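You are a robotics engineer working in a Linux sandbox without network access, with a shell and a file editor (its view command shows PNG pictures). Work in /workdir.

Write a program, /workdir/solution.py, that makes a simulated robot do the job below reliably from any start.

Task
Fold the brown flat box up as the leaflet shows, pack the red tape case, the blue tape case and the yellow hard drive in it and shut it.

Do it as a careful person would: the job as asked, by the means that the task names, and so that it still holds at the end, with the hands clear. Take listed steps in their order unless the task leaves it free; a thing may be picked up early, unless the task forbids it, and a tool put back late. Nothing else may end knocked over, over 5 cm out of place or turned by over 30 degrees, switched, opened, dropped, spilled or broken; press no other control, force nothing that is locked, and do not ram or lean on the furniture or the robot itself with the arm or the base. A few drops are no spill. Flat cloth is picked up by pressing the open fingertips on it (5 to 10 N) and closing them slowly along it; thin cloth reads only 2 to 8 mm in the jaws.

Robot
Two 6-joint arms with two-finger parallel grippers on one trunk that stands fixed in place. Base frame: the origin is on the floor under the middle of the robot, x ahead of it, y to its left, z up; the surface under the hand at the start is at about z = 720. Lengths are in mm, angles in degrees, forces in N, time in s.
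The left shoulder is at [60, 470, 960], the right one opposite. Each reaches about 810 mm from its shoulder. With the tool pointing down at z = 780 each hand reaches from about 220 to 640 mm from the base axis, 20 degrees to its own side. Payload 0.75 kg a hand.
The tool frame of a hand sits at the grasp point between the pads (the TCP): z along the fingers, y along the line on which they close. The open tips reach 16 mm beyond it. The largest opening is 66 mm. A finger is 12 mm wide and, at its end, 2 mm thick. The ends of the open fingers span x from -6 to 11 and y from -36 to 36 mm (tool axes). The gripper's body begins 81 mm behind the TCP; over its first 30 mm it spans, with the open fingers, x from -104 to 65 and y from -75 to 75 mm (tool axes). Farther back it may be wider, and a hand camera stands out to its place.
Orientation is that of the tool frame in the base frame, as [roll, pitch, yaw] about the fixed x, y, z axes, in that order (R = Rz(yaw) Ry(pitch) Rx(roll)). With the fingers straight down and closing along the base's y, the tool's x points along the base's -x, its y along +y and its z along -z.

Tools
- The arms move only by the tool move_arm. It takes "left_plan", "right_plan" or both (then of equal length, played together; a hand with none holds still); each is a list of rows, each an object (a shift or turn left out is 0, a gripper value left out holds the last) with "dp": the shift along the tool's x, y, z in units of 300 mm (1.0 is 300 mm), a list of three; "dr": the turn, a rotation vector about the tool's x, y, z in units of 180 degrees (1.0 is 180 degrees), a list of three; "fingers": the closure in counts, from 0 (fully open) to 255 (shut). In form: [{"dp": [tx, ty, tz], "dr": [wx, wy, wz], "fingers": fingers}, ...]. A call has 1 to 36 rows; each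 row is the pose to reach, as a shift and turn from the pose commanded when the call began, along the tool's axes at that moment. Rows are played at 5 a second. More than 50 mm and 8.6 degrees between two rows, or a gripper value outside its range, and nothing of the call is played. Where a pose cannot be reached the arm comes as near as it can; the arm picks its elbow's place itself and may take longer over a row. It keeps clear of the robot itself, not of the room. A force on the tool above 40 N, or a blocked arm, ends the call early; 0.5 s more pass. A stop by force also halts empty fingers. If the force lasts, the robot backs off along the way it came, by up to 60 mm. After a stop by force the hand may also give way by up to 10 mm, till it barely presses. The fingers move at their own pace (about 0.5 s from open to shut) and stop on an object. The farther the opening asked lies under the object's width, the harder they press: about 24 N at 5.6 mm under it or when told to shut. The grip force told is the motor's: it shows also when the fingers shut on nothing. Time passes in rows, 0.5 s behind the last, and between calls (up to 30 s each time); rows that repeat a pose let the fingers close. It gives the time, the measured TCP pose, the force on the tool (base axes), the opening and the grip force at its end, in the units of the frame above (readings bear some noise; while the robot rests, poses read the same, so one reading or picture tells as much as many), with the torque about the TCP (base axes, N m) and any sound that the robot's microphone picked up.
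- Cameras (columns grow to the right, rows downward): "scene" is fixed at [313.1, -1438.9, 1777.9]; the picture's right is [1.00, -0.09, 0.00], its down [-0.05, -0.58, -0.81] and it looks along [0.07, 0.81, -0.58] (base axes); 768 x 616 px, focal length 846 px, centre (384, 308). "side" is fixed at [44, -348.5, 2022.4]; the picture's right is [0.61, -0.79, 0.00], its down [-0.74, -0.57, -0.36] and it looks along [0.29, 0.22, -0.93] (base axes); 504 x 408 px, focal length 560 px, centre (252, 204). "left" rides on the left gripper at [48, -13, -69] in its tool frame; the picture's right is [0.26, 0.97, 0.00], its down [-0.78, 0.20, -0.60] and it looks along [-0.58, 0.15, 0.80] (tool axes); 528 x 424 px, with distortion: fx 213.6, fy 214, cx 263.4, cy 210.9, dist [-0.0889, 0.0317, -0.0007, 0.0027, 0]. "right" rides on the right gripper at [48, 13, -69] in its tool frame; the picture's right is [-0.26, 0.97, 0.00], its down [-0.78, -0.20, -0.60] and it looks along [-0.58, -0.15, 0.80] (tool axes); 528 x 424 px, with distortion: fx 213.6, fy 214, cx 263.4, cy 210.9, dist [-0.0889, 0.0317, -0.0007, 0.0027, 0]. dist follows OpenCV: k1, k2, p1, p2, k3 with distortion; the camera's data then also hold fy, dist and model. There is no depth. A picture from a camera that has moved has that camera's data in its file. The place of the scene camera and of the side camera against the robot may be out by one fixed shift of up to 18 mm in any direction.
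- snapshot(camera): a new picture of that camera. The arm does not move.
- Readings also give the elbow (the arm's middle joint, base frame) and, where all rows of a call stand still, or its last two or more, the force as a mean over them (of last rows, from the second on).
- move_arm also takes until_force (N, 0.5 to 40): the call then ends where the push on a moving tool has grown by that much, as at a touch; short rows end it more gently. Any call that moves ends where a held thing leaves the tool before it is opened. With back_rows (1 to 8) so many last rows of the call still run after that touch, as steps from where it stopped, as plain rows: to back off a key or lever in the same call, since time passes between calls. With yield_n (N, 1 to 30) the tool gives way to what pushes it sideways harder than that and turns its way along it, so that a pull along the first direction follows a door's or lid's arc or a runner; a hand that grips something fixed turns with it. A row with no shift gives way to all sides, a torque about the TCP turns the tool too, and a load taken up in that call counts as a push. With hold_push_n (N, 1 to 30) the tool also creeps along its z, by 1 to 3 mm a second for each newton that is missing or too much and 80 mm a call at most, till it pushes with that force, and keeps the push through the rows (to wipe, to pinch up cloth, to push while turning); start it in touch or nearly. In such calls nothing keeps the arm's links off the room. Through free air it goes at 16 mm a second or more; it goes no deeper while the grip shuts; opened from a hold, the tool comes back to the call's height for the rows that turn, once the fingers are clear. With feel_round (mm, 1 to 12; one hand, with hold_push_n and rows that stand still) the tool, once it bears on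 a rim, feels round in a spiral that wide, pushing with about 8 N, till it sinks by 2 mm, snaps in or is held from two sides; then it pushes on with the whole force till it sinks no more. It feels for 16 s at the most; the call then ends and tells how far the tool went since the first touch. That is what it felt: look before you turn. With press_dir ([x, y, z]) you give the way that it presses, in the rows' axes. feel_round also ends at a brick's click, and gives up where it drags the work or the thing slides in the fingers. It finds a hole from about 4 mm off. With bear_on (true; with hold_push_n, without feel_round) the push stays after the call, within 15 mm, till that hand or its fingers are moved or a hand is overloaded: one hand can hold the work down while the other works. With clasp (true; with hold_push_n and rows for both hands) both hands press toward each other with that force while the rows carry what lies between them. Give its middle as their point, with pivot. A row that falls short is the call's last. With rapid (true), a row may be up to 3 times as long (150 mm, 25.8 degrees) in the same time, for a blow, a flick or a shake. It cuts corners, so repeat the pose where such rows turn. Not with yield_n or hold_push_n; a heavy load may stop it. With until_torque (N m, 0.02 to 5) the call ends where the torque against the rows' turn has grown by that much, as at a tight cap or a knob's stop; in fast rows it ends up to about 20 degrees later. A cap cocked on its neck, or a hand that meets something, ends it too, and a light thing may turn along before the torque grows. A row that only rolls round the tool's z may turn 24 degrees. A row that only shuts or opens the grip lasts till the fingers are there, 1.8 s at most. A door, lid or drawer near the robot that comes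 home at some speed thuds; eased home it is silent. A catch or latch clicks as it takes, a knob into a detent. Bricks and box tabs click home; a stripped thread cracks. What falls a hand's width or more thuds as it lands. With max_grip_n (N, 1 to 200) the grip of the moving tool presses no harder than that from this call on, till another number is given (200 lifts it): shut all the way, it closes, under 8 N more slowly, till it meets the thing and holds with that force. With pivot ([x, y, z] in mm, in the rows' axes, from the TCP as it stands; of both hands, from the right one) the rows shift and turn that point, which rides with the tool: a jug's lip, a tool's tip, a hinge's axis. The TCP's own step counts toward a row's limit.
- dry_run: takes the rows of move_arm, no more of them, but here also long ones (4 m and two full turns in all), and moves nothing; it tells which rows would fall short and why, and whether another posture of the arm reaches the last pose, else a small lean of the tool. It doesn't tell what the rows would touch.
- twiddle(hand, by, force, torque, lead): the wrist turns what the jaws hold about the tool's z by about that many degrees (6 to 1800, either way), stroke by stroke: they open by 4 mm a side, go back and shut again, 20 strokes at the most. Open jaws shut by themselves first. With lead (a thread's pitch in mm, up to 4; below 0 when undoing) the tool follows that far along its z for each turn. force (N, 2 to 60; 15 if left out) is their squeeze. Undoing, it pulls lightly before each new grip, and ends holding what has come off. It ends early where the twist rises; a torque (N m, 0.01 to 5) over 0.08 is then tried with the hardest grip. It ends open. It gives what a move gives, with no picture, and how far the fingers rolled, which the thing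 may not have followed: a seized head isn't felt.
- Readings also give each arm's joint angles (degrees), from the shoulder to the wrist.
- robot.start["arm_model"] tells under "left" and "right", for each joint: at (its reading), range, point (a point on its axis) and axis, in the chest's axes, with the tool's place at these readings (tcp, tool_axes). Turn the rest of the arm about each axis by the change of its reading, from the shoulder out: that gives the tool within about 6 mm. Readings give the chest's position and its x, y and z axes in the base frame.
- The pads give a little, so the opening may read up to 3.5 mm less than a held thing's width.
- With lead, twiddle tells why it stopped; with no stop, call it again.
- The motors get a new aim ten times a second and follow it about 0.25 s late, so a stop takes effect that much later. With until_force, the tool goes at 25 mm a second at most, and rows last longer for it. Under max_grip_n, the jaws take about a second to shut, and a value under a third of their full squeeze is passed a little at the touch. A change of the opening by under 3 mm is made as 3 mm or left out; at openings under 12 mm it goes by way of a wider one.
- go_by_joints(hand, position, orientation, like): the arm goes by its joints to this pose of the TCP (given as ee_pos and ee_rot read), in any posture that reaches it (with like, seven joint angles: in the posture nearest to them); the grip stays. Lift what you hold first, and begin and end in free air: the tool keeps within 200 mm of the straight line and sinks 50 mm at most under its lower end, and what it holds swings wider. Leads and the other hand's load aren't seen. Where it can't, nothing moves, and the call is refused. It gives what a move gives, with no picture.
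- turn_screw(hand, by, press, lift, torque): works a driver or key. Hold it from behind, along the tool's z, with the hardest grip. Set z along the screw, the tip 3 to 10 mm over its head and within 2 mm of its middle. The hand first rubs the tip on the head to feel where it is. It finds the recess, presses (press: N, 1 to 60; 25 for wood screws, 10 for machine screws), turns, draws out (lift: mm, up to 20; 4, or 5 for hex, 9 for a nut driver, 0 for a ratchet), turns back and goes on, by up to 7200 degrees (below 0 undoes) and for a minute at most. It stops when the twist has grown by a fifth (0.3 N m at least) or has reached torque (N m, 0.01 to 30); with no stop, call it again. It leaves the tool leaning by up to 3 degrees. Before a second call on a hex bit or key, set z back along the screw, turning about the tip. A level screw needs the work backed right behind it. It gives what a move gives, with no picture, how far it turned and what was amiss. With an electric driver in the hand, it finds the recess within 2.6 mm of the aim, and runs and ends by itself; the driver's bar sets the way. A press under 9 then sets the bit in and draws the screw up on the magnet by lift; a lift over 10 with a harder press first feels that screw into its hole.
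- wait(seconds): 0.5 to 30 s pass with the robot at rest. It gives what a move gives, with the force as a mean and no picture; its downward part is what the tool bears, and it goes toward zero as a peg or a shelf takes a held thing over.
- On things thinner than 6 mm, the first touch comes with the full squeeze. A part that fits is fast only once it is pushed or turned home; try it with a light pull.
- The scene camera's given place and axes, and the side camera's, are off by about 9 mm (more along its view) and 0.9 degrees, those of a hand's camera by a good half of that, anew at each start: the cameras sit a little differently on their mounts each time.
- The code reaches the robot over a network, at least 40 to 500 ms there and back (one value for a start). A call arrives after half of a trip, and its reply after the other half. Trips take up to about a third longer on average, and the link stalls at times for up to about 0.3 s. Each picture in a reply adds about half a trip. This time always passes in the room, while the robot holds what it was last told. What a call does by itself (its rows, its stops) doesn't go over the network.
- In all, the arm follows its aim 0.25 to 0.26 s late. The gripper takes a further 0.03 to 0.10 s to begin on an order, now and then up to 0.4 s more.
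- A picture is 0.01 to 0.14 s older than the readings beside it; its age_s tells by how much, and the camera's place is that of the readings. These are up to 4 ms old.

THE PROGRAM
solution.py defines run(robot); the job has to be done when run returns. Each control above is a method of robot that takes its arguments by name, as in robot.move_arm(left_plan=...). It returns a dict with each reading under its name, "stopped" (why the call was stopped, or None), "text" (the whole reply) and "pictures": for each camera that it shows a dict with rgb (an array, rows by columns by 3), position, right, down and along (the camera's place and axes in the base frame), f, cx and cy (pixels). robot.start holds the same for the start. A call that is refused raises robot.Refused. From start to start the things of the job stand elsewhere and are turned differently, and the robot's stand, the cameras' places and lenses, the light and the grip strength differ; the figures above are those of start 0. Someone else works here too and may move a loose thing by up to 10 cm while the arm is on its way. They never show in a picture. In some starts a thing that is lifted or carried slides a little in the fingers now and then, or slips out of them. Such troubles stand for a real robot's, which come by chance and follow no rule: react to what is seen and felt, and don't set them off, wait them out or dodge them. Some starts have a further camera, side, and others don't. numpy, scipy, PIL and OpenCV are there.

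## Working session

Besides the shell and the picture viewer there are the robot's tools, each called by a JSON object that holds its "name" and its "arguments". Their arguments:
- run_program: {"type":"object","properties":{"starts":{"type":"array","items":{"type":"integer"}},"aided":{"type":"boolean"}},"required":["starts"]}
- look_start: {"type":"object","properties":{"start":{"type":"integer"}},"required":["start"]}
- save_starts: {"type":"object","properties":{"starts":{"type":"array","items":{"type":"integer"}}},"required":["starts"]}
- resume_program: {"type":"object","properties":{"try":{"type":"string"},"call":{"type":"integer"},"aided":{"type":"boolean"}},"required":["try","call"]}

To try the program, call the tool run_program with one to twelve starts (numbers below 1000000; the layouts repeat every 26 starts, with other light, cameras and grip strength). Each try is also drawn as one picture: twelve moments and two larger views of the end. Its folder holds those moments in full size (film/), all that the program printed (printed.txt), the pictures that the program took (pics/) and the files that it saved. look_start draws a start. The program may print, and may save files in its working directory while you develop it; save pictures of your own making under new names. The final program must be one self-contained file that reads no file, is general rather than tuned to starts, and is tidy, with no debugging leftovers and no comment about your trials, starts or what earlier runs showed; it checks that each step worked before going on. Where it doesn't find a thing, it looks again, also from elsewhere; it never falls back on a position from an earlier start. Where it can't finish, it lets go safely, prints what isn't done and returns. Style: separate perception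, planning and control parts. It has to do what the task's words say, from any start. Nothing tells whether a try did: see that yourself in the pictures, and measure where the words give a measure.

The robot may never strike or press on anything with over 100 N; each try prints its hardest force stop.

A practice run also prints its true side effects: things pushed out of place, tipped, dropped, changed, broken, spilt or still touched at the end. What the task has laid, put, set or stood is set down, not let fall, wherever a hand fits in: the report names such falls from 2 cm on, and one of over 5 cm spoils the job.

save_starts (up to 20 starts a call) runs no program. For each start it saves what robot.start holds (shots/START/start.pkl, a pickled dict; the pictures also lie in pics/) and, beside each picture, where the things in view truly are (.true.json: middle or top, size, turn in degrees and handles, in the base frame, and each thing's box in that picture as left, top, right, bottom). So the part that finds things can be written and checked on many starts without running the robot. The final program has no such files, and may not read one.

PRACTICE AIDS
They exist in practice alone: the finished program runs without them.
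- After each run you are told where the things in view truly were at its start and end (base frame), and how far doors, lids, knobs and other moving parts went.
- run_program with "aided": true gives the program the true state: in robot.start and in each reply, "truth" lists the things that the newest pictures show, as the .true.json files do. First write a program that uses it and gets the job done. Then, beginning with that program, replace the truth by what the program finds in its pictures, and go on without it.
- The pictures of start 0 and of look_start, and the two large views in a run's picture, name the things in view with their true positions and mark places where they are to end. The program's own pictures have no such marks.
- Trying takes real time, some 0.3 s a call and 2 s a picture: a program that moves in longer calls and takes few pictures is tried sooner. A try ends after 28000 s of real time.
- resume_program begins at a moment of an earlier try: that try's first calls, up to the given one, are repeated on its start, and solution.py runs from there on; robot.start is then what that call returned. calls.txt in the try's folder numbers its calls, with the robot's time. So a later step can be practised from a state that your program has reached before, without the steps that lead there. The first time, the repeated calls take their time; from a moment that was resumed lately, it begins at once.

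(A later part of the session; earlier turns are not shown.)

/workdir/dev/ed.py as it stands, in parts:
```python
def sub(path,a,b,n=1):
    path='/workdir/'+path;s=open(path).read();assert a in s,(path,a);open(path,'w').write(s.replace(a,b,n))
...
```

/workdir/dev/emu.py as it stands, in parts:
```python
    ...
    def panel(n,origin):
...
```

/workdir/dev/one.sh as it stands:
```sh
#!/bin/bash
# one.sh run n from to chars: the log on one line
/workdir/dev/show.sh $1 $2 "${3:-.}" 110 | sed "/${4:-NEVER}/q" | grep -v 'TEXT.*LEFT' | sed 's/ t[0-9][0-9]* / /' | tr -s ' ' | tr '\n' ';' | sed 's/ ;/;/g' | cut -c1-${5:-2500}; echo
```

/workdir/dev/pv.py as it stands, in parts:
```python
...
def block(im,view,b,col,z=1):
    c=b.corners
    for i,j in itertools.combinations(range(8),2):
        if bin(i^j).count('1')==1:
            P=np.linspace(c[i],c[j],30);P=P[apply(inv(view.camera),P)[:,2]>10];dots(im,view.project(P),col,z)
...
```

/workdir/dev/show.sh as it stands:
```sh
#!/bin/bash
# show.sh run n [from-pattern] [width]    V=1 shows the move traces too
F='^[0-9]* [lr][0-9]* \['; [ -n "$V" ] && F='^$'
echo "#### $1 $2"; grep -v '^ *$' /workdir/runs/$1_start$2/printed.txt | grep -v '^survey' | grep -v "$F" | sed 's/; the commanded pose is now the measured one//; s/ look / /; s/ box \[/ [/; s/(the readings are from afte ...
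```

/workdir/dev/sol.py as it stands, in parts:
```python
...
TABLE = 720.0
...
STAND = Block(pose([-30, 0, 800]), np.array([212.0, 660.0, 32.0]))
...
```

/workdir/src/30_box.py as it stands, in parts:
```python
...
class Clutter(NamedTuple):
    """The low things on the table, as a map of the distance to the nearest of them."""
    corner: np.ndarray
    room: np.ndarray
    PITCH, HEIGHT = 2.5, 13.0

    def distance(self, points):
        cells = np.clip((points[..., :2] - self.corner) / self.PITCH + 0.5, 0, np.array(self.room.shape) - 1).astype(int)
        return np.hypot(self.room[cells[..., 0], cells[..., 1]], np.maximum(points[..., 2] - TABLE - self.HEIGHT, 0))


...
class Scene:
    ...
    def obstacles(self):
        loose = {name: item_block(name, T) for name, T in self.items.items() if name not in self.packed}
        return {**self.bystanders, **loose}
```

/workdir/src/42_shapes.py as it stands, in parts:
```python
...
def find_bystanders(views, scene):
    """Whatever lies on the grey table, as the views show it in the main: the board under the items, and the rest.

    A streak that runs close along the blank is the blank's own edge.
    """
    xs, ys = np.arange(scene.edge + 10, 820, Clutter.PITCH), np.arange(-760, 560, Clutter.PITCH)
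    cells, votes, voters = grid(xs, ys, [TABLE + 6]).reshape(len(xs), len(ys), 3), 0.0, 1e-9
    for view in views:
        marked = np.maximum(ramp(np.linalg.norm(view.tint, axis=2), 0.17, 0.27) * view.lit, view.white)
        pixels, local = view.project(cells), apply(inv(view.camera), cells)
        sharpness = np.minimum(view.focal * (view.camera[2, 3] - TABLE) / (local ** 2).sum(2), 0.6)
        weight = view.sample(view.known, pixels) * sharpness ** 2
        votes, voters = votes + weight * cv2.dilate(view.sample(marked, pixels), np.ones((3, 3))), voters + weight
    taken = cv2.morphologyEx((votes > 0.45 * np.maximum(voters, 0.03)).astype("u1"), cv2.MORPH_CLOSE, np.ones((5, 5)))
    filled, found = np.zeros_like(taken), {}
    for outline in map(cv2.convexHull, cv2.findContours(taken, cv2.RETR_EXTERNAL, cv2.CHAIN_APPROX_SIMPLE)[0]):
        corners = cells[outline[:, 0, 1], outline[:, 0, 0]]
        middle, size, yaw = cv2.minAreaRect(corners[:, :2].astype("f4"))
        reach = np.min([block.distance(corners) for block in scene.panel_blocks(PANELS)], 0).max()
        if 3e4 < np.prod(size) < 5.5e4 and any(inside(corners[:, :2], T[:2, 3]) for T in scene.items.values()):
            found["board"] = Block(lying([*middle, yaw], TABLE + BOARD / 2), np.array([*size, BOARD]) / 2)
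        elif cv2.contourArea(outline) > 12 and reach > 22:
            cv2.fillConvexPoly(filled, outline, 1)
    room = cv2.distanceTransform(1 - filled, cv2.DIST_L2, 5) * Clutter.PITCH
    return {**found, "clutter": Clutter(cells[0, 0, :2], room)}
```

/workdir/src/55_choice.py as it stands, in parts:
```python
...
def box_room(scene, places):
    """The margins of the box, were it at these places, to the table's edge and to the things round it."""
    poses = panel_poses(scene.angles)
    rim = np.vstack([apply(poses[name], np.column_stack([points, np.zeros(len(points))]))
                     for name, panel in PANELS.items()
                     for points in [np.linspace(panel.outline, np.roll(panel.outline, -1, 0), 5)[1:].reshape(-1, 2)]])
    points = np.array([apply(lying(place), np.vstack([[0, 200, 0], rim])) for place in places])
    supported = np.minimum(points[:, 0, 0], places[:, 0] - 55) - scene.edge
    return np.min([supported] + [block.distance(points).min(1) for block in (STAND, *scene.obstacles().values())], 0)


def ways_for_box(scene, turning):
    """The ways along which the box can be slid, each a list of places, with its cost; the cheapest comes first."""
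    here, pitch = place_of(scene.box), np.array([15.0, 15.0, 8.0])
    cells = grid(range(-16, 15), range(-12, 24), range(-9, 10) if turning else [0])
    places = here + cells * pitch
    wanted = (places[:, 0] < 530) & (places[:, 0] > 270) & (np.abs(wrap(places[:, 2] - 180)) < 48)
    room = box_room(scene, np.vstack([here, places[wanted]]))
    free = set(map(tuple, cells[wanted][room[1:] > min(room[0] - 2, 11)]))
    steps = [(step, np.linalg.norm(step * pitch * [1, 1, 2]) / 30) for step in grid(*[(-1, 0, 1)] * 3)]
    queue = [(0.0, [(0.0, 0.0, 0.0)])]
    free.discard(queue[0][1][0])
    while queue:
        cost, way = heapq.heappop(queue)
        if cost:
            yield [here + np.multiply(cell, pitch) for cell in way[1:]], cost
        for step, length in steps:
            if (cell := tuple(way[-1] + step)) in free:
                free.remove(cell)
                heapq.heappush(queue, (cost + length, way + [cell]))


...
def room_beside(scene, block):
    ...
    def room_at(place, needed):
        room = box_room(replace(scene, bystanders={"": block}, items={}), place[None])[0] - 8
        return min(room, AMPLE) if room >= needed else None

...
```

```bash
cd /workdir/dev; cat > /tmp/e1.py <<'E'
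from ed import *
sub('src/30_box.py','''    """The low things on the table, as a map of the distance to the nearest of them."""''','''    """The low things on the table, as a map of the distance to the nearest of them; within them it is negative."""''')
sub('src/30_box.py','''        return np.hypot(self.room[cells[..., 0], cells[..., 1]], np.maximum(points[..., 2] - TABLE - self.HEIGHT, 0))''',
'''        beside, above = self.room[cells[..., 0], cells[..., 1]], points[..., 2] - TABLE - self.HEIGHT
        return np.where(above > 0, np.hypot(np.maximum(beside, 0), above), beside)''')
sub('src/42_shapes.py','''    room = cv2.distanceTransform(1 - filled, cv2.DIST_L2, 5) * Clutter.PITCH
    return {**found, "clutter": Clutter(cells[0, 0, :2], room)}''','''    without, within = (cv2.distanceTransform(part, cv2.DIST_L2, 5) * Clutter.PITCH for part in (1 - filled, filled))
    return {**found, "clutter": Clutter(cells[0, 0, :2], without - within)}''')
sub('src/55_choice.py','''    """The margins of the box, were it at these places, to the table's edge and to the things round it."""''','''    """The margins of the box, were it at these places: a row for the table's edge and one for each thing round it."""''')
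sub('src/55_choice.py','''np.roll(panel.outline, -1, 0), 5)[1:]''','''np.roll(panel.outline, -1, 0), 7)[1:]''')
sub('src/55_choice.py','''    return np.min([supported] + [block.distance(points).min(1) for block in (STAND, *scene.obstacles().values())], 0)''','''    return np.array([supported] + [block.distance(points).min(1) for block in (STAND, *scene.obstacles().values())])''')
sub('src/55_choice.py','''    room = box_room(scene, np.vstack([here, places[wanted]]))
    free = set(map(tuple, cells[wanted][room[1:] > min(room[0] - 2, 11)]))''','''    present = box_room(scene, here[None]) - 2
    needed = np.minimum(present, np.clip(present.min(), 3, 11))
    free = set(map(tuple, cells[wanted][(box_room(scene, places[wanted]) > needed).all(0)]))''')
sub('src/55_choice.py','''place[None])[0] - 8''','''place[None]).min() - 8''')
E
PYTHONPATH=.:$PYTHONPATH python3 /tmp/e1.py; python3 build.py; cat dryreal.py; cat dry.py | head -70; grep -n 'def stop' -A8 *.py | head -12
```

```text
"""dry run from really surveyed scenes: args RUN_startN ..."""
from dry import *
def one(run):
    H=pickle.load(open(f'/workdir/runs/{run}/s0.pkl','rb'));E=H.eyes;E.__class__=Eyes;S=E.scene;S.items.clear();S.bystanders.clear();E.map_table()
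    for n in ITEM_SIZES:
        if n not in S.items: S.items[n]=H.scene.items.get(n)
    return run+' '+dry(0,S=S)
if __name__=='__main__':
    for o in mp.Pool(2).imap(one,sys.argv[1:]): print(o,flush=True)
"""kinematic dry run of the whole job on the 26 layouts"""
from pv import *
import os,multiprocessing as mp,io,contextlib
def scene_of(n):
    f='/workdir/shots/%d/scene.pkl'%n
    if not os.path.exists(f):
        E=start_eyes(n);E.find_blank();T=layout(n);b=T['brown flat box'];B=lying([*b['centre'][:2],b['yaw']])
        D=B@inv(E.scene.box);cam=E.calibration.camera;E.calibration.camera=lambda k,q:D@cam(k,q);E.scene.box=B
        L=E.scene.bystanders['leaflet'];E.survey=[s for s in E.survey if s.name!='left'];E.map_table();S=E.scene;S.bystanders['leaflet']=L._replace(pose=D@L.pose)
        C=S.bystanders['clutter'];w=T.get('small work board') or T['blue tape case'];W=Block(lying([*w['centre'][:2],w['yaw']],726),np.array([71,131,6.]))
        ij=np.indices(C.room.shape).transpose(1,2,0)*C.PITCH+C.corner;P=np.dstack([ij,np.full(C.room.shape,726)])
        taken=(W.distance(P)<0)|((C.room==0)&(apply(inv(B),P)[...,1]>250)&(P[...,0]>330))
        S.bystanders['clutter']=Clutter(C.corner,cv2.distanceTransform(1-taken.astype('u1'),cv2.DIST_L2,5)*C.PITCH)
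        for k in ITEM_SIZES:
            if k in T: S.items[k]=lying([*T[k]['centre'][:2],T[k]['yaw']],732)
        pickle.dump(S,open(f,'wb'))
    S=pickle.load(open(f,'rb'));S.worked=set();S.fast=set();S.edge={2:246,5:251,19:243,17:243,18:250,21:212,25:243,15:200,20:200,6:201}.get(n,195)
    w=layout(n)['small work board'];C=S.bystanders['clutter'];ij=np.indices(C.room.shape).transpose(1,2,0)*C.PITCH+C.corner
    S.bystanders['clutter']=Clutter(C.corner,cv2.distanceTransform(1-((C.room==0)&(ij[...,1]<-200)).astype('u1'),cv2.DIST_L2,5)*C.PITCH)
    S.bystanders['board']=Block(lying([*w['centre'][:2],w['yaw']],726),np.array([74,134,6.]));return S
class Ideal:
    class Refused(Exception): pass
    def __init__(s,n):
        s.q={k:joints_for(k,PARK[k]) for k in SIDES};s.cmd={k:PARK[k] for k in SIDES};s.gap={k:66. for k in SIDES};s.t=0;s.start=s.reply();s.thing=lambda:0
    def reply(s):
        r={'stopped':None,'text':'','t':s.t}
        for k in SIDES:
            q=s.q[k]+droop(k,s.q[k])[0];T=tool_pose(k,q);r.update({k+'_ee_pos':T[:3,3],k+'_ee_rot':Rotation.from_matrix(T[:3,:3]).as_euler('xyz',degrees=True),k+'_joint angles':np.insert(q,2,0),k+'_contact_force':[0,0,0],k+'_finger_gap':s.gap[k]})
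        return r
    def move_arm(s,left_plan=None,right_plan=None,**kw):
        for k,rows in (('left',left_plan),('right',right_plan)):
            T0=s.cmd[k]
            for r in rows or ():
                s.cmd[k]=T0@pose(np.array(r['dp'])*300,from_rotvec(np.array(r['dr'])*180));q=joints_for(k,s.cmd[k],s.q[k])
                if q is None or (q<JOINT_RANGE[:,0]-1).any() or (q>JOINT_RANGE[:,1]+1.5).any(): print('  command out of range',k,q)
                else: s.q[k]=q
                s.gap[k]=66*(1-r['fingers']/255)
                if s.gap[k]<1:
                    f=sys._getframe()
                    while f:
                        if f.f_code.co_name=='lift_flat_flap': s.gap[k]=f.f_locals['length']+5
                        if f.f_code.co_name=='bring' and 'way' in f.f_locals: s.gap[k]=ITEM_SIZES[f.f_locals['name']][1]
                        f=f.f_back
        s.t+=.2*len(left_plan or right_plan)+.8;r=s.reply();r['text']='heard: click, click';return r
    def go_by_joints(s,hand,position,orientation,like):
        s.q[hand]=np.delete(like,2);s.cmd[hand]=tool_pose(hand,s.q[hand]);s.t+=2.5;return s.reply()
    def wait(s,seconds): s.t+=seconds;return s.reply()
class Blind:
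    def __init__(s,scene): s.scene=scene
    def views_of(s,p): return []
    def check_box(s,v): return True
    def study_box(s,v,touched,wide=False):
        A=s.scene.angles
        for n in touched:
            if A[n]>80 and n.endswith(('side','wing')): A[n]=94
            if n=='top' and 55<A[n]<80: A[n]=70
            if n=='back' and 25<A[n]<60: A[n]=28
            if n=='front' and len(touched)==3: A.update(LOCKED)
            if n.endswith('side') and A[n]>80: A.update({e:-40. for e in EARS if PANELS[e].parent==n})
        return True
    def place_item(s,name,v):
        S=s.scene;p=apply(inv(S.box),S.items[name][:3,3])
        if (np.abs(p[:2])<[100,75]).all():
            if name not in S.packed: S.packed.append(name)
            elif 'tape' in name: S.items[name]=S.box@lying([60*np.sign(p[0]),3,90],3)
        return True
class Told(Hands):
    def draw_board(s,goal): print(' BOARD',goal[:2].round(),end='');super().draw_board(goal)
    def prepare(s,*a):
        r=super().prepare(*a);p=s.pick(a[0],SCANT)
sol.py:1600:def stop_plans(tuck):
sol.py-1601-    """A shut hand that bears on the front wall's top, so that the box can neither tip nor slide. It can also tuck
sol.py-1602-    the flap in and press the lid home."""
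sol.py-1603-    for jaws, cost in jaw_styles("front", (0,), FRONT_LEANS[:5]):
sol.py-1604-        key = jaws.inner_at((-2, WALL + CARD / 2), TUCK_TILT, 0)
sol.py-1605-        keys = [backed_off(key, 70), on_tuck(jaws, AJAR, tuck - 30, 16), on_tuck(jaws, TUCKED, TUCK_IN), on_shut_lid(jaws)]
sol.py-1606-        yield Plan("left", [key.above(HOVER), *keys, key], cost, jaws)
sol.py-1607-
sol.py-1608-
--
why.py:22:def stop(a): return pickle.load(open('/tmp/stop%s.pkl'%a,'rb')) if a.isdigit() else pickle.load(open('/workdir/runs/%s.pkl'%a,'rb')).scene
why.py-23-def carry(S,name,x): goal=lying([x,PACKED_Y,90],CARD);return Step(lambda there:list(carry_plans(there,name,goal)),item=name)
```

```bash
cd /workdir; dev/one.sh 074 72 . NEVER 5000;  dev/one.sh 074 82 . NEVER 4000; dev/one.sh 074 70 . NEVER 4000; dev/one.sh 074 73 . NEVER 4000
```

```text
#### 074 72;edge 190.0 board [151. 270.] [ 1. -0.] box err [-1.1 -0.8 -0.1] items [-0.9 -0.3 0. 0.6] [-0.1 -0.8 0. 0;== s0 at call 36 t 69.7;56 *rs=0;76 *rs=2;97 *rs=21;114 *rs=44 [ 417. -36. -180.];130;149 *rs=92 rfe=-44;165;186 *ls=-0;207 *ls=2;228 *ls=17;245 *ls=34 [386. -47. 167.];264 *ls=92;== s1 at call 264 t 502.3;280;300 *rbe=75 DOUBT;307 *rbe=76;326 ls=81 *lbe=78;350 *rfe=56 [400. -41. 178.];373 *rfe=74;386 *rfe=90;408 *lfe=75 DOUBT;415 *lfe=74;436 *lfe=88;== s2 at call 437 t 834.6;455 *to=1;473 *to=4;493 *to=7 [388. -52. 175.];510;531 *to=8 [366. -38. 167.];550 *to=9 [360. -39. 166.];569 *to=10 [354. -35. 165.];586 *to=17;601 *to=28;618;633 *to=40(46);649 *to=48(55);667 *to=73(78);684;704 *fr=26 *to=67 ls=89;TEXT 725 heard: click, click;731 *fr=90 *to=179;== s3 at call 731 t 1363.3;749;769 *rw=20;786 *rw=94;803;824 *lw=13;845 *lw=91;865 *tu=19;879 *tu=60;== s4 at call 879 t 1644.9;901 *rbe=88;925 *lbe=87(95);== s5 at call 925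 t 1713.4;948 *ba=37 *li=2 lbe=96;== s6 at call 949 t 1763.7;954 item blu [ -95 -338 12 -10];974 item blu [-51 8 3 89];978 item red [-102 -270 12 -9];982 item red [-101 -269 12 -9];1000 item red [49 4 3 90];1019 item blu [-56 9 3 88];1023 item red [ 59 5 3 -87];1027 item yel [-103 -422 12 -9] E;1046 item yel [-2 10 3 90];1050 item red [ 60 6 3 -87];1054 item blu [-60 10 3 88];== s7 at call 1054 t 1915.6;1066 check True E moved 1;1087 *ba=87 *li=94 *tu=64(84) lbe=72(89);== s8 at call 1087 t 2006.1;FINISHED B360,-33,-168;

#### 074 82;edge 190.0 board [150. 276.] [3. 0.] box err [ 1.5 -2.5 -0.6] items [ 4.8 -1.7 0. -1.1] [ 3.6 -2.4 0.1 -1.1;== s0 at call 36 t 67.2;55 *rs=19;72 *rs=41 [ 426. -236. 157.];89 *rs=90;108 *ls=18;127 *ls=36 [ 407. -230. 157.];146 *ls=99(94);== s1 at call 146 t 268.9;162;181 *rbe=77;195 *lbe=75;212;228;244;260;276 [ 372. -221. 169.];turn the right front ear in: things do not stay where they are seen;280 *rfe=-39;296;312;328;347 *rfe=69;371 *rfe=88;389;408 *lfe=73;422 *lfe=90;== s2 at call 423 t 856.1;446 *to=13;465 *to=27 [ 398. -242. -177.];479 *to=37(43);493 *to=45(50);509 *to=67(73);513 item yel [ 69 -260 12 6];518 item blu [ 78 -345 12 5];526 item yel [ 68 -337 12 5];543 lbe=77;563 *fr=28 *to=58;lock the front wall: the inner wall stands across the jaws;597 *fr=41 *to=95(75) rs=90;TEXT 623 heard: click, click;627 *fr=90 *to=179;== s3 at call 627 t 1187.0;645;663 *rw=23;682 *rw=90;701 *lw=19;719 *lw=93;736 *tu=4 lw=102(96);755 *tu=19;771 *tu=58;== s4 at call 771 t 1451.1;787;813 *rbe=95;831;855 *lbe=88;== s5 at call 855 t 1587.3;870 *ba=26 *li=0;== s6 at call 871 t 1618.3;887;893 item red [ 22 -407 12 -3];897 item blu [ 26 -324 12 -3];906 item red [ 31 -337 12 -3];923;928 item blu [ -38 -237 12 -3];948 item blu [-45 2 3 -90];965;970 item red [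 -6 -331 11 -3];992 check True moved 6;992 item red [43 6 3 90];1012 item blu [-56 5 3 89];1016 item red [ 60 9 3 -86];1020 item yel [ -8 -159 12 -4];1039 item yel [ 3 9 3 89];1043 item red [ 66 9 3 -85];1047 item red [ 66 9 3 -86];1058 item red [ 54 11 3 -86];1062 item blu [-61 5 3 89];== s7 at call 1062 t 1878.5;1100 *ba=87 *li=95 *tu=63(84);== s8 at call 1100 t 1969.3;FINISHED B339,-140,-167 ba=87;

#### 074 70;edge 252.0 board [151. 273.] [1. 2.] box err [1.8 2.3 0.1] items [ 3.9 -4.2 1.2 -2.4] [ 3.5 -1.6 0. -0.2] [;== s0 at call 36 t 60.2;55 *rs=20;71 *rs=42 [ 514. -226. 162.];88 *rs=87(92);104;123 *ls=16;142 *ls=37 [ 506. -216. 147.];161 *ls=91 lbe=-46;== s1 at call 161 t 272.2;177;197 *rbe=77;209 *lbe=77;226;245 *rfe=69;263;286 rs=84 *rfe=87;307 *lfe=71;321 *lfe=90;== s2 at call 322 t 570.4;348 *to=12;366 *to=21;381 *to=25(31) [ 367. -224. 180.];398 *to=37(43);412 *to=45(50);430 *to=66(71);446;466 *fr=26 *to=62(58);lock the front wall: the inner wall stands across the jaws;497 *fr=45 *to=83;TEXT 527 heard: click, click;TEXT 529 left hand out of reach, approached as far as the arm can: row 1 (row 1: the arm can't take that pose;535 *fr=89 *to=180;== s3 at call 535 t 882.4;553;572 *rw=20;591 *rw=90;610 *lw=19;630 *lw=89(93);648 *tu=20;666 *tu=57(61);== s4 at call 666 t 1099.4;682;705 *rbe=83(89);716 *rbe=89(93);736 *lbe=82;748 *lbe=97;== s5 at call 748 t 1220.2;772 *ba=33 *li=-0;== s6 at call 773 t 1263.1;779 item blu [-100 -236 12 19];carrying the blue tape case: (left hand): LEFT;797 item blu [-101 -227 12 22];801 item blu [ -99 -229 12 22];820 check True E moved 10;820 item blu [-47 9 3 -88] E;824 item red [ -45 -315 12 23] E;845 item red [48 6 3 90];864 item blu [-57 4 3 -89];868 item red [ 58 6 3 -90];873 item yel [-118 -163 12 22];897 item yel [ -1 5 3 -90];902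 item red [ 62 7 3 -89];907 item red [ 62 8 3 -89];917 item red [ 56 7 3 -89];921 item blu [-65 7 3 89];925 item blu [-64 6 3 89];938 item blu [-55 7 3 90];== s7 at call 938 t 1456.8;975 *ba=87 *li=95 *tu=63(82);== s8 at call 975 t 1540.7;FINISHED B403,-98,-167;

#### 074 73;edge 204.0 board [153. 271.] [ 4. -4.] box err [ 3.4 -4. -0.1] items [ 4.8 -4.6 0. -0.3] [ 3.9 -4.9 0.1 -0;== s0 at call 37 t 64.7;56 *rs=17;72 *rs=39;87 [ 413. -157. -173.];106 *rs=91 rfe=-44;128 *ls=20;147 *ls=38 [ 393. -161. -172.];166 *ls=101(95) lbe=-45;== s1 at call 166 t 282.4;188 *rbe=76;200 *lbe=75;217;236 *rfe=78 [ 380. -133. 177.];248 *rfe=89;268 *lfe=72;292 *lfe=93;== s2 at call 293 t 511.8;318 *to=12;339 *to=25 [ 379. -146. 178.];357 *to=35(39) [ 377. -161. 178.];374 *to=40(46);390 *to=47(53);409 *to=65(72);425;445 *fr=30 *to=58;TEXT 459 heard: click, click;TEXT 461 (left hand): FORCE 40 N;lock the front wall: (left hand): FORCE 40 N;475 *fr=90 *to=178 rfe=99(90);== s3 at call 475 t 791.8;491;508 *rw=20;526 *rw=90(94);545 *lw=19;563 *lw=99(94);583 *tu=22;599 *tu=57;== s4 at call 599 t 1001.4;615;636 *rbe=87;659 *lbe=94;== s5 at call 659 t 1093.8;681 *ba=36 *li=-3 E;== s6 at call 682 t 1137.2;687 item blu [-189 -241 12 -3];707 item blu [-47 4 3 89];711 item red [-182 -330 12 -2];734 item red [48 1 3 90];753 item blu [-58 6 3 90];757 item red [57 1 3 89];762 item yel [-180 -159 12 -2];784 item yel [ 0 3 3 -90];789 item red [ 64 1 3 -90];794 item red [ 64 2 3 -90];808 item red [ 59 2 3 -90];812 item blu [-66 6 3 87];817 item blu [-65 8 3 88];829 item blu [-53 9 3 88];== s7 at call 829 t 1313.6;866 *ba=87 *li=94 *tu=65(84) E;== s8 at call 866 t 1399.5;FINISHED B377,-66,-166;
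```

```bash
cd /workdir; cat src/80_fold.py src/85_pack.py src/90_run.py
```

```text
# ======================================================================================================
# The job
# ======================================================================================================

SQUEEZE, EDGE_PINCH = 8, 11
PINCH_DEPTHS = {"side": 4.0, "top": 4.0, "wing": 5.0, "tuck": 6.0}     # a flat flap is held by jaws so much narrower
LEAD_RANGE = [-20, 0, 0], [0, 0, 10]       # so far a hand may aim beyond its place on the front wall
SETTING = 8.0       # seconds for which a crease is held bent, so that it springs back less


LOCKED = {"front": 89.0, "top": 81.0, "inner": 97.0, **dict.fromkeys(["left side", "right side", "left front ear", "right front ear"], 90.0)}
SPRUNG = dict(zip(FRONT, FRONT_RESTS[0]))


def spring_back(angle):
    """Where a crease comes to rest after it has been bent to this angle."""
    return max(0.62 * angle - 8, 0.0)


class Folder(Worker):
    """The folding steps of the leaflet."""

    def bend_to(self, name, goal, attempt, what, tries):
        """Works on a crease until it rests at a goal. An attempt that ends just short of the goal lowers it a little."""
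        def lenient():
            nonlocal goal
            attempt()
            goal -= 1.5 * (goal - 8 < self.scene.bend(name) < goal)

        self.until(lambda: self.scene.bend(name) >= goal, lenient, what, tries, FRONT if name == "front" else (name,))

    # ---- sides, wings and the tuck flap

    def fold_flap(self, name, goal, end):
        def attempt():
            plan = self.hands.prepare(Step(list(flap_plans(name, self.scene.bend(name), end))))
            self.roll_flap(plan.side, plan.style, name, end)
            self.hands.inspect(name)

        self.bend_to(name, goal, attempt, f"fold the {name} up", 14)

    def fold_sides(self):
        for name in ("right side", "left side"):
            self.fold_flap(name, 85, 160)

    def crease_lid_flaps(self):
        """The wings and the tuck flap are bent while the lid lies flat, where a finger can hold it down."""
        for name in ("right wing", "left wing"):
            self.fold_flap(name, 87, 150)
        self.fold_flap("tuck", 45, 100)
        self.scene.fast.update(["right wing", "left wing", "tuck"])

    def roll_flap(self, side, jaws, name, end):
        arm, length, rest = self.rig.arms[side], flap_length(name), max(self.scene.bend(name), 0.0)
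        start = flap_start(jaws, length, rest)
        self.hands.land(side, start.moved(self.scene.box), press=9 if rest <= FLAT else 14)
        try:
            roll = flap_roll(jaws, length, rest, start.gap - 5, end)
            if rest <= FLAT:
                self.lift_flat_flap(side, jaws, name, rest)
            else:
                self.turn_raised_flap(side, roll)
            self.expect(name, max(spring_back(max(roll)), rest), max(roll))
            self.rig.follow(side, [arm.key.pressing(LIGHT_PRESS)], fingers=False)
        except Mishap as mishap:
            print(f"the {name}: {mishap}")
        arm.wanted_gap = arm.gap
        if arm.gap > 14 or rest > FLAT:
            self.release_flap(side, jaws)
        self.hands.rise(side)

    def release_flap(self, side, jaws):
        """Hands that still have the flap between their fingers would take the box along, so this is seen through."""
        arm = self.rig.arms[side]
        for _ in range(3):
            try:
                keys = flap_release(jaws, inv(self.scene.box) @ arm.pose, min(arm.gap, OPEN))
                return self.rig.follow(side, self.hands.on_box(keys), max_grip_n=200)
            except Mishap as mishap:
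                print(f"letting a flap go: {mishap}")
                arm.wanted_gap = arm.gap

    def expect(self, name, bend, furthest):
        """Notes where a flap should have come to rest. The ears of a side that was laid on the floor stand out."""
        self.angles[name] += bend - self.scene.bend(name)
        if furthest > 140:
            self.angles.update({ear: -35.0 for ear in EARS if PANELS[ear].parent == name})

    def lift_flat_flap(self, side, jaws, name, rest):
        """The jaws feel for the edge gently, and then keep their opening, so that they cannot snap shut."""
        arm, length = self.rig.arms[side], flap_length(name)
        self.rig.grip(side, 0, force=EDGE_PINCH, rows=1)
        if arm.gap < length - 5:
            raise Mishap("the finger missed the edge")
        keys = self.hands.on_box(flap_roll(jaws, length, rest, arm.gap, 180).values())
        out = (self.scene.box @ jaws.crease)[:3, 0]
        shift = pose(out * ((apply(arm.pose, TIP) - apply(keys[0].pose, TIP)) @ out))
        self.scene.box, keys = shift @ self.scene.box, [key.moved(shift) for key in keys]
        self.rig.follow(side, keys[:2], turn=3, fingers=False)
        if arm.gap < length - 6:
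            raise Mishap("the edge slipped")
        arm.wanted_gap = arm.gap - PINCH_DEPTHS[name.split()[-1]]
        self.rig.follow(side, keys[2:], turn=9, fingers=False, max_grip_n=200)

    def turn_raised_flap(self, side, roll):
        tight = lambda low, high, by: self.hands.on_box([key._replace(gap=key.gap - by) for angle, key in roll.items()
                                                         if low <= angle < high])
        self.rig.follow(side, tight(0, 113, 5), turn=5, max_grip_n=SQUEEZE)
        if max(roll) >= 113:
            self.rig.follow(side, tight(113, 180, 2.5), max_grip_n=200)
            self.rig.call("wait", seconds=SETTING)

    # ---- the ears

    def ear_step(self, name):
        return Step(list(ear_plans(name, self.ear_start(name))), HOLDS + FRONT_HOLDS)

    def ear_start(self, name):
        """An angle that is safely outside an ear. A side wall that leans out takes the ear's top along."""
        lean = max(90 - self.angles[PANELS[name].parent], 0)
        return self.angles[name] - np.interp(self.angles[name], [0, 40], [20 + lean, 14])

    def pinch_step(self, name):
        return Step(list(ear_pinch_plans(name, max(self.angles[name], 62))), HOLDS + FRONT_HOLDS)

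    def fold_ears(self):
        ears = sorted(EARS, key=lambda name: "front" in name)
        for index, name in enumerate(ears):
            steps = lambda: [*map(self.ear_step, ears[index:]), *map(self.pinch_step, ears[max(index, 2):])]
            self.bend_to(name, 62, lambda: self.turn_ear(name, steps()), f"turn the {name} in", 6)
            if "front" in name:
                gaps = iter((14, 11, 8))
                with contextlib.suppress(Stuck):
                    self.bend_to(name, 82, lambda: self.pinch_ear(name, next(gaps)), f"square the {name}", 3)
        self.hands.let_go()

    def turn_ear(self, name, steps):
        plan = self.hands.prepare(*steps)
        way = lambda *span: self.hands.on_box(ear_way(name, plan.style, np.linspace(*span)))
        keys = way(self.ear_start(name), EAR_END, 14)
        self.rig.grip(plan.side, keys[0].gap, rows=1)
        self.rig.follow(plan.side, [keys[0].above(HOVER + 10), keys[0].above(15)], step=20)
        self.rig.follow(plan.side, keys, dwell=10)
        back = way(EAR_END, 62, 5)
        self.rig.follow(plan.side, back + [back[-1].above(HOVER + 10)], step=20)
        self.angles[name] = 78.0
        self.hands.inspect(name)

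    def pinch_ear(self, name, gap):
        plan = self.hands.prepare(self.pinch_step(name))
        keys = self.hands.on_box(ear_pinch(plan.style, self.angles[name], gap))
        self.hands.land(plan.side, keys[0], within=2)
        self.rig.follow(plan.side, keys[1:], step=9, dwell=8)
        self.rig.follow(plan.side, [keys[2], keys[1], keys[1].toward(keys[0], 0.5), keys[0].above(HOVER)], step=16)
        self.angles[name] = 88.0
        self.hands.inspect(name)

    # ---- the front

    def front_rolled(self):
        return self.angles["front"] > 80 and self.scene.bend("top") > 160

    def close_front(self):
        """The front holds only once its tabs have clicked home."""
        def attempt():
            if self.angles["front"] < 16:
                self.fold_flap("top", 56, 122)
                self.bend_to("front", 16, self.lift_front, "lift the front wall", 5)
            rest = min(self.angles["front"], SPRUNG["front"])
            jaws = self.hands.prepare(Step(list(front_plans(rest)), REAR_HOLDS)).style
            self.roll_front(jaws, rest)
            self.seat_front(jaws)
            self.hands.inspect(*FRONT)

        self.rig.heard = ""
        self.until(lambda: self.front_rolled() and "click" in self.rig.heard, attempt, "lock the front wall", 7, FRONT)
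        self.angles.update(LOCKED)
        self.scene.fast.update(LOCKED)

    def lift_front(self):
        top = self.scene.bend("top")
        jaws = self.hands.prepare(Step(list(front_lift_plans(top)), REAR_HOLDS), Step(list(front_plans(28)), REAR_HOLDS)).style
        keys = self.hands.on_box(front_lift(jaws, top))
        self.rig.grip("left", keys[0].gap, rows=1)
        self.rig.follow("left", [backed_off(keys[0], 60), keys[0]], step=15)
        self.rig.grip("left", 0)
        self.rig.follow("left", keys[1:] + keys[-1:] * 5 + [keys[4], backed_off(keys[3], 0)], step=8, fingers=False)
        self.rig.grip("left", 34, rows=2)
        self.rig.follow("left", [backed_off(keys[3], 50)], step=20, fingers=False)
        self.angles.update(front=28.0, top=min(self.angles["top"], 62))
        self.hands.inspect("front", "top")

    def roll_front(self, jaws, rest):
        """The wall has to stand upright while the inner wall is bent. So the hand aims farther in and higher by as much
        as the fingertip that backs it lags."""
        rig, arm, crease = self.rig, self.rig.arms["left"], self.scene.box @ jaws.crease
        raising, rolling = self.hands.on_box(front_raise(jaws, rest)), self.hands.on_box(front_roll(jaws))
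        lag = lambda: apply(inv(crease) @ arm.pose, TIP + [0, jaws.flip * arm.gap / 2, 0]) - [CARD / 2, 0, BACKING]
        follow = lambda keys: rig.follow("left", [key.moved(pose(crease[:3, :3] @ lead)) for key in keys], step=8)
        rig.grip("left", OPEN, rows=1)
        rig.follow("left", raising[:2], step=20)
        rig.settle("left", 2.0)
        self.angles.update(SPRUNG)
        lead = np.zeros(3)
        for keys in (raising[2:], rolling[:2], rolling[2:]):
            follow(keys)
            for _ in range(3):
                if lag()[0] > 3:
                    lead = np.clip(lead - lag(), *LEAD_RANGE)
                    follow(keys[-1:])
            lead[0] -= min(lag()[0] + 1, 0)
            if lag()[0] > 9:
                raise Mishap("the front wall does not stand up")

    def seat_front(self, jaws):
        """The tabs drop into their slots under the press, or as the jaws ease. These open before the hand stops
        pressing, or it would lever the box up."""
        rig, arm = self.rig, self.rig.arms["left"]
        follow = lambda keys, **options: rig.follow("left", self.hands.on_box(keys), **options)
        for height in (9, 7, 11, 8):
            squeeze = Squeeze.of(jaws, height)
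            follow(squeeze.down, step=4, dwell=1)
            if arm.gap > 32:
                raise Mishap("the inner wall stands across the jaws")
            rig.settle("left", 2.5)
            follow(squeeze.shut, step=3, dwell=3)
            for _ in range(5):
                if 11 < arm.gap < 25:
                    follow(squeeze.rock, step=4, dwell=2)
            if arm.gap < 14:
                self.angles.update(LOCKED)
                follow(squeeze.seat, step=4, dwell=2)
                rig.grip("left", 0, force=12)
            else:
                follow([squeeze.seat[0].pressing(4)])
            rig.grip("left", max(arm.gap + 8, 22))
            if "click" in rig.heard:
                break
        self.hands.rise("left", 30 if "click" in rig.heard else OPEN)

    # ---- the back wall and the lid

    def square_back_ears(self):
        def attempt():
            plan = self.hands.prepare(Step(list(ear_squaring_plans(name, self.angles[name])), HOLDS))
            way = lambda *span: self.hands.on_box(ear_squaring(name, plan.style, np.linspace(*span)))
            end = next(ends)
            keys = way(self.angles[name] - 16, end, 10)
            self.hands.land(plan.side, keys[0], within=2)
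            self.rig.follow(plan.side, keys[1:])
            self.rig.settle(plan.side, 2)
            back = way(end, 76, 6)
            self.rig.follow(plan.side, back + [back[-1].above(HOVER)], step=20)
            self.angles[name] = 92.0
            self.hands.inspect(name)

        for name in ("right back ear", "left back ear"):
            ends = iter(SQUARE_END + np.array([0, 5, 8, 8, 8]))
            self.bend_to(name, 85, attempt, f"square the {name}", 5)

    def raise_lid(self):
        def attempt():
            rest = self.angles["back"]
            plan = self.hands.prepare(Step(list(lid_lift_plans(rest)), HOLDS))
            side, end = plan.side, plan.style[3]
            way = lambda *span: self.hands.on_box(lid_lift(plan.style, np.linspace(*span)))
            first = way(rest, rest, 1)[0]._replace(push=NO_PUSH)
            self.rig.grip(side, first.gap, rows=1)
            self.rig.follow(side, [backed_off(first, HOVER), first], step=20)
            self.rig.grip(side, 0, force=16)
            self.rig.follow(side, way(rest, end, 12)[1:], step=20, fingers=False, dwell=10)
            back = [key._replace(push=NO_PUSH) for key in way(end, spring_back(end), 5)]
            self.rig.follow(side, back, step=20, fingers=False)
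            self.rig.grip(side, first.gap, rows=2)
            self.rig.follow(side, [backed_off(back[-1], 45)], step=20)
            self.angles["back"] = spring_back(end)
            self.hands.inspect("back", "lid")

        self.bend_to("back", 25, attempt, "raise the back wall", 5)
        self.hands.let_go()

    def lid_turn(self):
        return self.angles["back"] + self.angles["lid"]

    def shut(self):
        attempt = lambda: self.press_lid() if self.lid_turn() > AJAR + 4 else self.lower_lid()
        self.until(lambda: self.lid_turn() > 176, attempt, "shut the lid", 7, ("back", "lid", "tuck"))

    def lower_lid(self):
        hands, rig, rest, right = self.hands, self.rig, self.lid_turn(), self.rig.arms["right"]
        jaws = hands.prepare(Step(list(lid_sweep_plans(rest)), list(stop_plans(self.angles["tuck"])))).style
        way = lambda *span: hands.on_box(lid_sweep(jaws, np.linspace(*span)))
        keys, plan, stop = way(rest - 22, 142, 16), hands.hold, rig.arms["left"].key.above(0)
        rig.grip("right", 0, rows=1)
        rig.follow("right", [backed_off(keys[0], 110), keys[0].above(0), *keys[1:]], step=15)
        hands.hold = None
        rig.follow("left", [stop, stop.above(4), backed_off(stop.above(4), 70)], step=20)
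        aim = AJAR - 6
        for _ in range(4):
            rig.follow("right", way(aim, aim, 1), step=4)
            turn = turn_under(jaws, inv(self.scene.box) @ right.pose, right.gap)
            if AJAR - 7 < turn < AJAR + 2:
                break
            aim += AJAR - 3 - turn
        self.angles.update(back=90.0, lid=turn - 90)
        self.tuck_in(plan.style, jaws)

    def tuck_in(self, jaws, sweeping):
        """The left hand bends the tuck flap in against the right one, and takes the lid down with it."""
        rig, rest, turn, box = self.rig, self.angles["tuck"], self.lid_turn(), self.scene.box
        left, right, across, extra = rig.arms["left"], rig.arms["right"], box[:3, 1], 0.0
        backstop = right.key

        def push(*keys, **options):
            keys = [key.moved(pose(across * extra) @ box) for key in keys]
            stops = [backstop._replace(push=-across * (key.push @ across) - 3 * UP) for key in keys]
            rig.follow_both({"left": keys, "right": stops}, step=5, **options)

        clear = on_tuck(jaws, turn, rest - 30, 16).moved(box)
        rig.grip("left", clear.gap, rows=1)
        rig.follow("left", [backed_off(clear, 30), clear], step=20)
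        rig.settle("left", 2.5)
        push(on_tuck(jaws, turn, rest, 16), on_tuck(jaws, turn, (rest + TUCK_IN) / 2, 16, (-9, -3)),
             on_tuck(jaws, AJAR, TUCK_IN, 0, (-11, -3)), dwell=2)
        for _ in range(3):
            short = (right.miss - left.miss) @ across - extra
            if short < 2.5:
                break
            extra += short
            push(on_tuck(jaws, AJAR, TUCK_IN, 0, (-11, -3)))
        for _ in range(3):
            push(on_tuck(jaws, TUCKED, TUCK_IN, 0, (-11, -6)))
            if left.miss[2] < 7:
                break
            extra += 4
            push(on_tuck(jaws, AJAR, TUCK_IN, 0, (-11, -3)))
        key, home = left.key.above(0), on_shut_lid(jaws).moved(box)
        behind = self.hands.on_box(lid_sweep(sweeping, [TUCKED - 3]))[0]
        rig.follow_both({"left": [key.above(2), backed_off(key.above(2), 34)], "right": [backstop.above(0), behind]})
        rig.grip("left", 0)
        rig.follow("left", [home.above(42), home.above(24)], step=20)
        rig.follow("left", [home.above(12).pressing(6), home.pressing(12)], step=5)
        rig.call("wait", seconds=30)
        rig.follow("right", [right.key.above(0), backed_off(right.key, 45)])
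        self.release_lid("left")

    def release_lid(self, side):
        self.hands.rise(side)
        self.angles.update(back=88.0, lid=91.0, tuck=88.0)
        self.hands.inspect("back", "lid", "tuck")

    def press_lid(self):
        plan = self.hands.prepare(Step(list(lid_press_plans())))
        key = self.hands.on_box(plan.keys)[-1]
        self.rig.grip(plan.side, 0, rows=1)
        self.rig.follow(plan.side, [key.above(HOVER + 25), key.above(35)], step=20)
        self.rig.follow(plan.side, [key.above(20).pressing(6), key.pressing(14)], step=5)
        self.rig.call("wait", seconds=20)
        self.release_lid(plan.side)


HOLDS = list(hold_plans([(0, 0), (0, -40), (0, 45), (45, 0), (-45, 0), (50, -35), (-50, -35)]))
FRONT_HOLDS = [plan._replace(cost=plan.cost + 5) for plan in hold_plans([(0, -98), (0, -145), (50, -145), (-50, -145)], ["left"])]
REAR_HOLDS = list(hold_plans([(0, 30), (0, 48), (40, 40), (-40, 40)], ["right"]))
class Packer(Worker):
    """Lays the three items side by side on the floor of the box."""

    def pack(self):
        *cases, drive = ITEM_SIZES
        self.until(self.hands.board_at_home, self.return_board, "draw the work board back", 4)
        for name, x in reversed(list(zip(cases, SLOTS))):
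            self.until(lambda: self.lies_in_box(name) and self.corners(name)[:, 0].dot([x] * 4) > 140 * abs(x),
                       lambda: self.bring(name, x), f"pack the {name}", 6)
        self.until(lambda: self.lies_in_box(drive), lambda: self.bring_between(drive, cases), f"pack the {drive}", 6)
        for name in cases:
            self.hands.find_item(name)
            self.until(lambda: np.abs(self.corners(name)[:, 0]).max() < WING_ROOM, lambda: self.draw_in(name), f"draw the {name} in", 4)

    def return_board(self):
        home = self.hands.board_home
        clear = room_beside(self.scene, home)
        if clear(place_of(self.scene.box), 0) is not None:
            self.hands.draw_board(home.pose[:3, 3])
        elif not self.hands.make_room(clear):
            raise OutOfReach("the box cannot be got out of its way")

    def corners(self, name):
        """The corners of an item's underside, in the box's frame."""
        length, width, _ = ITEM_SIZES[name]
        return apply(inv(self.scene.box) @ self.scene.items[name], grid((-0.5, 0.5), (-0.5, 0.5), [0]) * [length, width, 0])

    def lies_in_box(self, name):
        corners = self.corners(name)
        lengthwise = np.ptp(corners[:, 0]) < ITEM_SIZES[name][1] + 22
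        return lengthwise and (np.abs(corners - [0, PACKED_Y, CARD]) < [95, 66, 5]).all()

    def lane(self, cases):
        """The middle and the width of the free strip between the tape cases."""
        high, low = self.corners(cases[0])[:, 0].min(), self.corners(cases[1])[:, 0].max()
        return (high + low) / 2, high - low

    def bring_between(self, name, cases):
        if self.lane(cases)[1] < SPREAD + 9 and name not in self.scene.packed:
            self.spread()
        self.bring(name, self.lane(cases)[0])

    def spread(self):
        plan = self.hands.prepare(Step(list(spread_plans())))
        self.hands.land(plan.side, self.hands.on_box(plan.keys)[-1]._replace(gap=0.0))
        for gap in (28, 40, SPREAD):
            self.rig.grip(plan.side, gap, rows=2)
        self.hands.rise(plan.side, 38)
        for name in list(self.scene.packed):
            self.hands.find_item(name)

    def bring(self, name, x):
        hands, rig, scene = self.hands, self.rig, self.scene
        goal = lying([x, PACKED_Y, 90], CARD)
        try:
            plan = hands.prepare(Step(lambda there: list(carry_plans(there, name, goal)), item=name))
        except OutOfReach:
            return self.draw_nearer(name)
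        side, (grip, turn), start = plan.side, plan.style, scene.items[name]
        turn += wrap(place_of(scene.box @ goal)[2] - place_of(start)[2] - turn, 180)
        way = carrying_way(start, scene.box @ goal, turn)
        goal = inv(scene.box) @ way[-1]
        hands.land(side, Key(way[0] @ grip, OPEN))
        rig.grip(side, 0, rows=4)
        try:
            self.carry(side, name, [T @ grip for T in way[1:-1]])
            self.eyes.check_box(self.eyes.views_of(scene.box[:3, 3]))
            self.set_down(side, name, scene.box @ goal, grip)
        except Mishap as mishap:
            print(f"carrying the {name}: {mishap}")
            if self.holds(side, name):
                self.carry(side, name, [raised(rig.arms[side].pose, max(TABLE + 68 - rig.arms[side].pose[2, 3], 0))])
                self.set_down(side, name, start, grip)
            hands.come_free()
        hands.find_item(name)

    def holds(self, side, name):
        return abs(self.rig.arms[side].gap - ITEM_SIZES[name][1] + 1.5) < 5

    def carry(self, side, name, poses, step=14):
        if self.holds(side, name):
            self.rig.follow(side, [Key(T, 0.0) for T in poses], step=step, fingers=False, carrying=True)
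        if not self.holds(side, name):
            raise Mishap("it is not in the hand")

    def set_down(self, side, name, place, grip):
        key = Key(place @ grip, 0.0)
        self.carry(side, name, [key.above(TABLE + 59 - place[2, 3]).pose, key.above(22).pose], step=12)
        self.rig.settle(side, 1.5)
        self.rig.follow(side, [key.above(6), key.pressing(2)], step=6, fingers=False, carrying=True)
        self.scene.set_item(name, place)
        self.rig.grip(side, ITEM_SIZES[name][1] + 5)
        self.hands.rise(side, height=HOVER + 10)

    def draw_nearer(self, name):
        shift = nearer_place(self.scene, name)
        if shift is None:
            raise OutOfReach(f"the {name} cannot be drawn nearer")
        self.drag(name, shift)

    def draw_in(self, name):
        outermost = max(self.corners(name)[:, 0], key=abs)
        self.drag(name, self.scene.box[:3, 0] * (np.sign(outermost) * (WING_ROOM - 7) - outermost))

    def drag(self, name, shift):
        self.hands.drag(name, shift, item_sticks(name), DRAG)
        self.scene.items[name] = pose(shift) @ self.scene.items[name]
        self.hands.find_item(name)
def job(hands):
    """The steps of the job, in their order."""
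    folder = Folder(hands)
    return {"look round": Surveyor(hands).survey, "fold the sides up": folder.fold_sides,
            "turn the ears in": folder.fold_ears, "lock the front wall": folder.close_front,
            "bend the lid's flaps": folder.crease_lid_flaps, "square the back ears": folder.square_back_ears,
            "raise the back wall": folder.raise_lid, "pack the box": Packer(hands).pack, "shut the box": folder.shut}


def run(robot):
    rig, scene = Rig(robot), Scene()
    hands = Hands(rig, Eyes(rig, scene, robot.start), scene)
    steps = job(hands)
    try:
        for what, step in list(steps.items()):
            step()
            del steps[what]
        print("The box is folded, packed and shut.")
    except (Stuck, Mishap) as trouble:
        print(f"Stopped: {trouble}. Not done: {', '.join(steps)}.")
    hands.retire()
```

```bash
cd /workdir/dev; export OMP_NUM_THREADS=1 OPENBLAS_NUM_THREADS=1; sed -n 70,120p dry.py; sed -i 's/(C.room==0)/(C.room<=0)/g' dry.py; (nohup python3 dryreal.py $(cd ../runs; ls -d 074_* 073_*) > /tmp/dryreal.txt 2>&1 &) ; V=1 ./show.sh 074 72 '^== s0' 130 | sed -n '2,42p'
```

```text
        r=super().prepare(*a);p=s.pick(a[0],SCANT)
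        if p and p.room<0: print(' room%.0f'%p.room,end='')
        return r
    def slide_box(s,side,key,way,press):
        print(' %s>%d,%d,%d'%(side[0],*way[-1][:2],way[-1][2]%360),end='');super().slide_box(side,key,way,press)
def dry(n,first=1,last=9,S=None,verbose=False):
    out=io.StringIO();t=time.time()
    with contextlib.redirect_stdout(sys.stdout if verbose else out):
        S=S or scene_of(n);R=Ideal(n);hands=Told(Rig(R),Blind(S),S);ok=True
        for what,step in list(job(hands).items())[first:last]:
            print('\n '+what.split()[-1],end=':')
            try: step()
            except (Stuck,Mishap) as e: print('STOP',e);ok=False;pickle.dump(S,open('/tmp/stop%d.pkl'%n,'wb'));break
            except Exception: traceback.print_exc(file=sys.stdout);ok=False;break
    lines=[l for l in out.getvalue().split('\n') if l.strip() and not l.endswith(':')]
    return '%2d %s sim %.0f cpu %.0f'%(n,'ok' if ok else 'FAIL',R.t,time.time()-t)+'|'.join(dict.fromkeys(lines))[:900]
if __name__=='__main__':
    for o in mp.Pool(2).imap(dry,[int(a) for a in sys.argv[1:]] or range(26)): print(o,flush=True)
== s0 at call 36 t 69.7
41 r2 [93 -3 57][149 -3 54] F[2 3 0] g56/0 B404,-31,-179 
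42 r4 [151 1 6][95 2 9] F[2 2 2] g56/0 
43 r1 [151 0 6][95 0 9] F[-1 -2 -2] g56/0 
44 r1 [150 0 8][94 0 11] F[1 0 -2] g56/0 
45 r4 [93 1 2][149 1 -1] F[-3 -4 15] g56/0 
46 r1 [144 1 -1][93 1 2] F[-2 -1 16] g50/10 B402,-31,-179 
47 r4 [143 0 2][93 0 2] F[3 2 21] g50/9 rs=4
48 r9 [127 0 29][93 0 3] F[6 4 23] g43/0 rs=0
49 r2 [93 0 3][130 0 31] F[1 -1 4] g45/0 
50 r6 [151 0 33][93 0 3] F[-4 -6 8] g65/0 
56 t116 *rs=0   
62 r2 [149 -2 55][93 -2 58] F[1 5 1] g56/0 
63 r4 [151 0 7][95 1 10] F[0 1 2] g56/0 
64 r1 [150 0 7][94 0 10] F[1 1 -2] g56/0 
65 r4 [149 -1 -1][94 -1 2] F[-4 -9 14] g56/0 
66 r1 [144 -1 -1][94 -1 2] F[-2 -4 13] g49/10 B400,-32,-178 
67 r4 [143 -1 2][95 -1 2] F[3 1 19] g49/10 rs=4
68 r9 [127 -2 28][94 -1 3] F[6 6 23] g41/0 
69 r2 [129 -2 30][94 -2 3] F[2 2 6] g44/0 
70 r7 [152 -2 33][94 -1 3] F[-4 -6 8] g65/0 
76 t155 *rs=2   
82 r2 [149 -2 55][94 -2 58] F[2 5 1] g56/0 
83 r4 [150 -1 7][94 0 10] F[1 0 2] g56/0 
84 r4 [150 1 -1][95 1 2] F[-3 -1 19] g56/0 
85 r1 [143 1 -1][95 1 2] F[-2 1 15] g48/10 B398,-32,-178 
86 r4 [143 1 2][95 1 2] F[3 5 23] g48/10 
87 r9 [130 1 31][95 1 3] F[7 8 25] g45/3 rs=50
TEXT 88 (right hand): LEFT
88 r2 [102 -1 3][136 0 30] F[1 -1 3] g44/0 B403,-33,-179 rs=23
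91 r7 [103 0 3][160 1 33] F[-6 -8 5] g65/0 
97 t197 *rs=21   
103 r4 [148 29 10][83 30 11] F[2 2 2] g66/0 
104 r4 [82 29 3][148 30 2] F[-5 -6 14] g66/0 
105 r15 [85 29 5][111 29 35] F[7 6 24] g40/7 rs=89
TEXT 106 (right hand): LEFT
106 r2 [124 28 33][100 28 5] F[0 0 1] g37/0 B418,-36,-179 rs=72
109 r8 [156 29 34][99 29 4] F[-2 0 10] g64/0 rs=45
114 t226 *rs=44   [ 417.  -36. -180.]
120 r4 [58 2 9] F[1 0 2] g0/16 
121 r1 [59 0 10] F[-3 -5 -2] g0/15 
```

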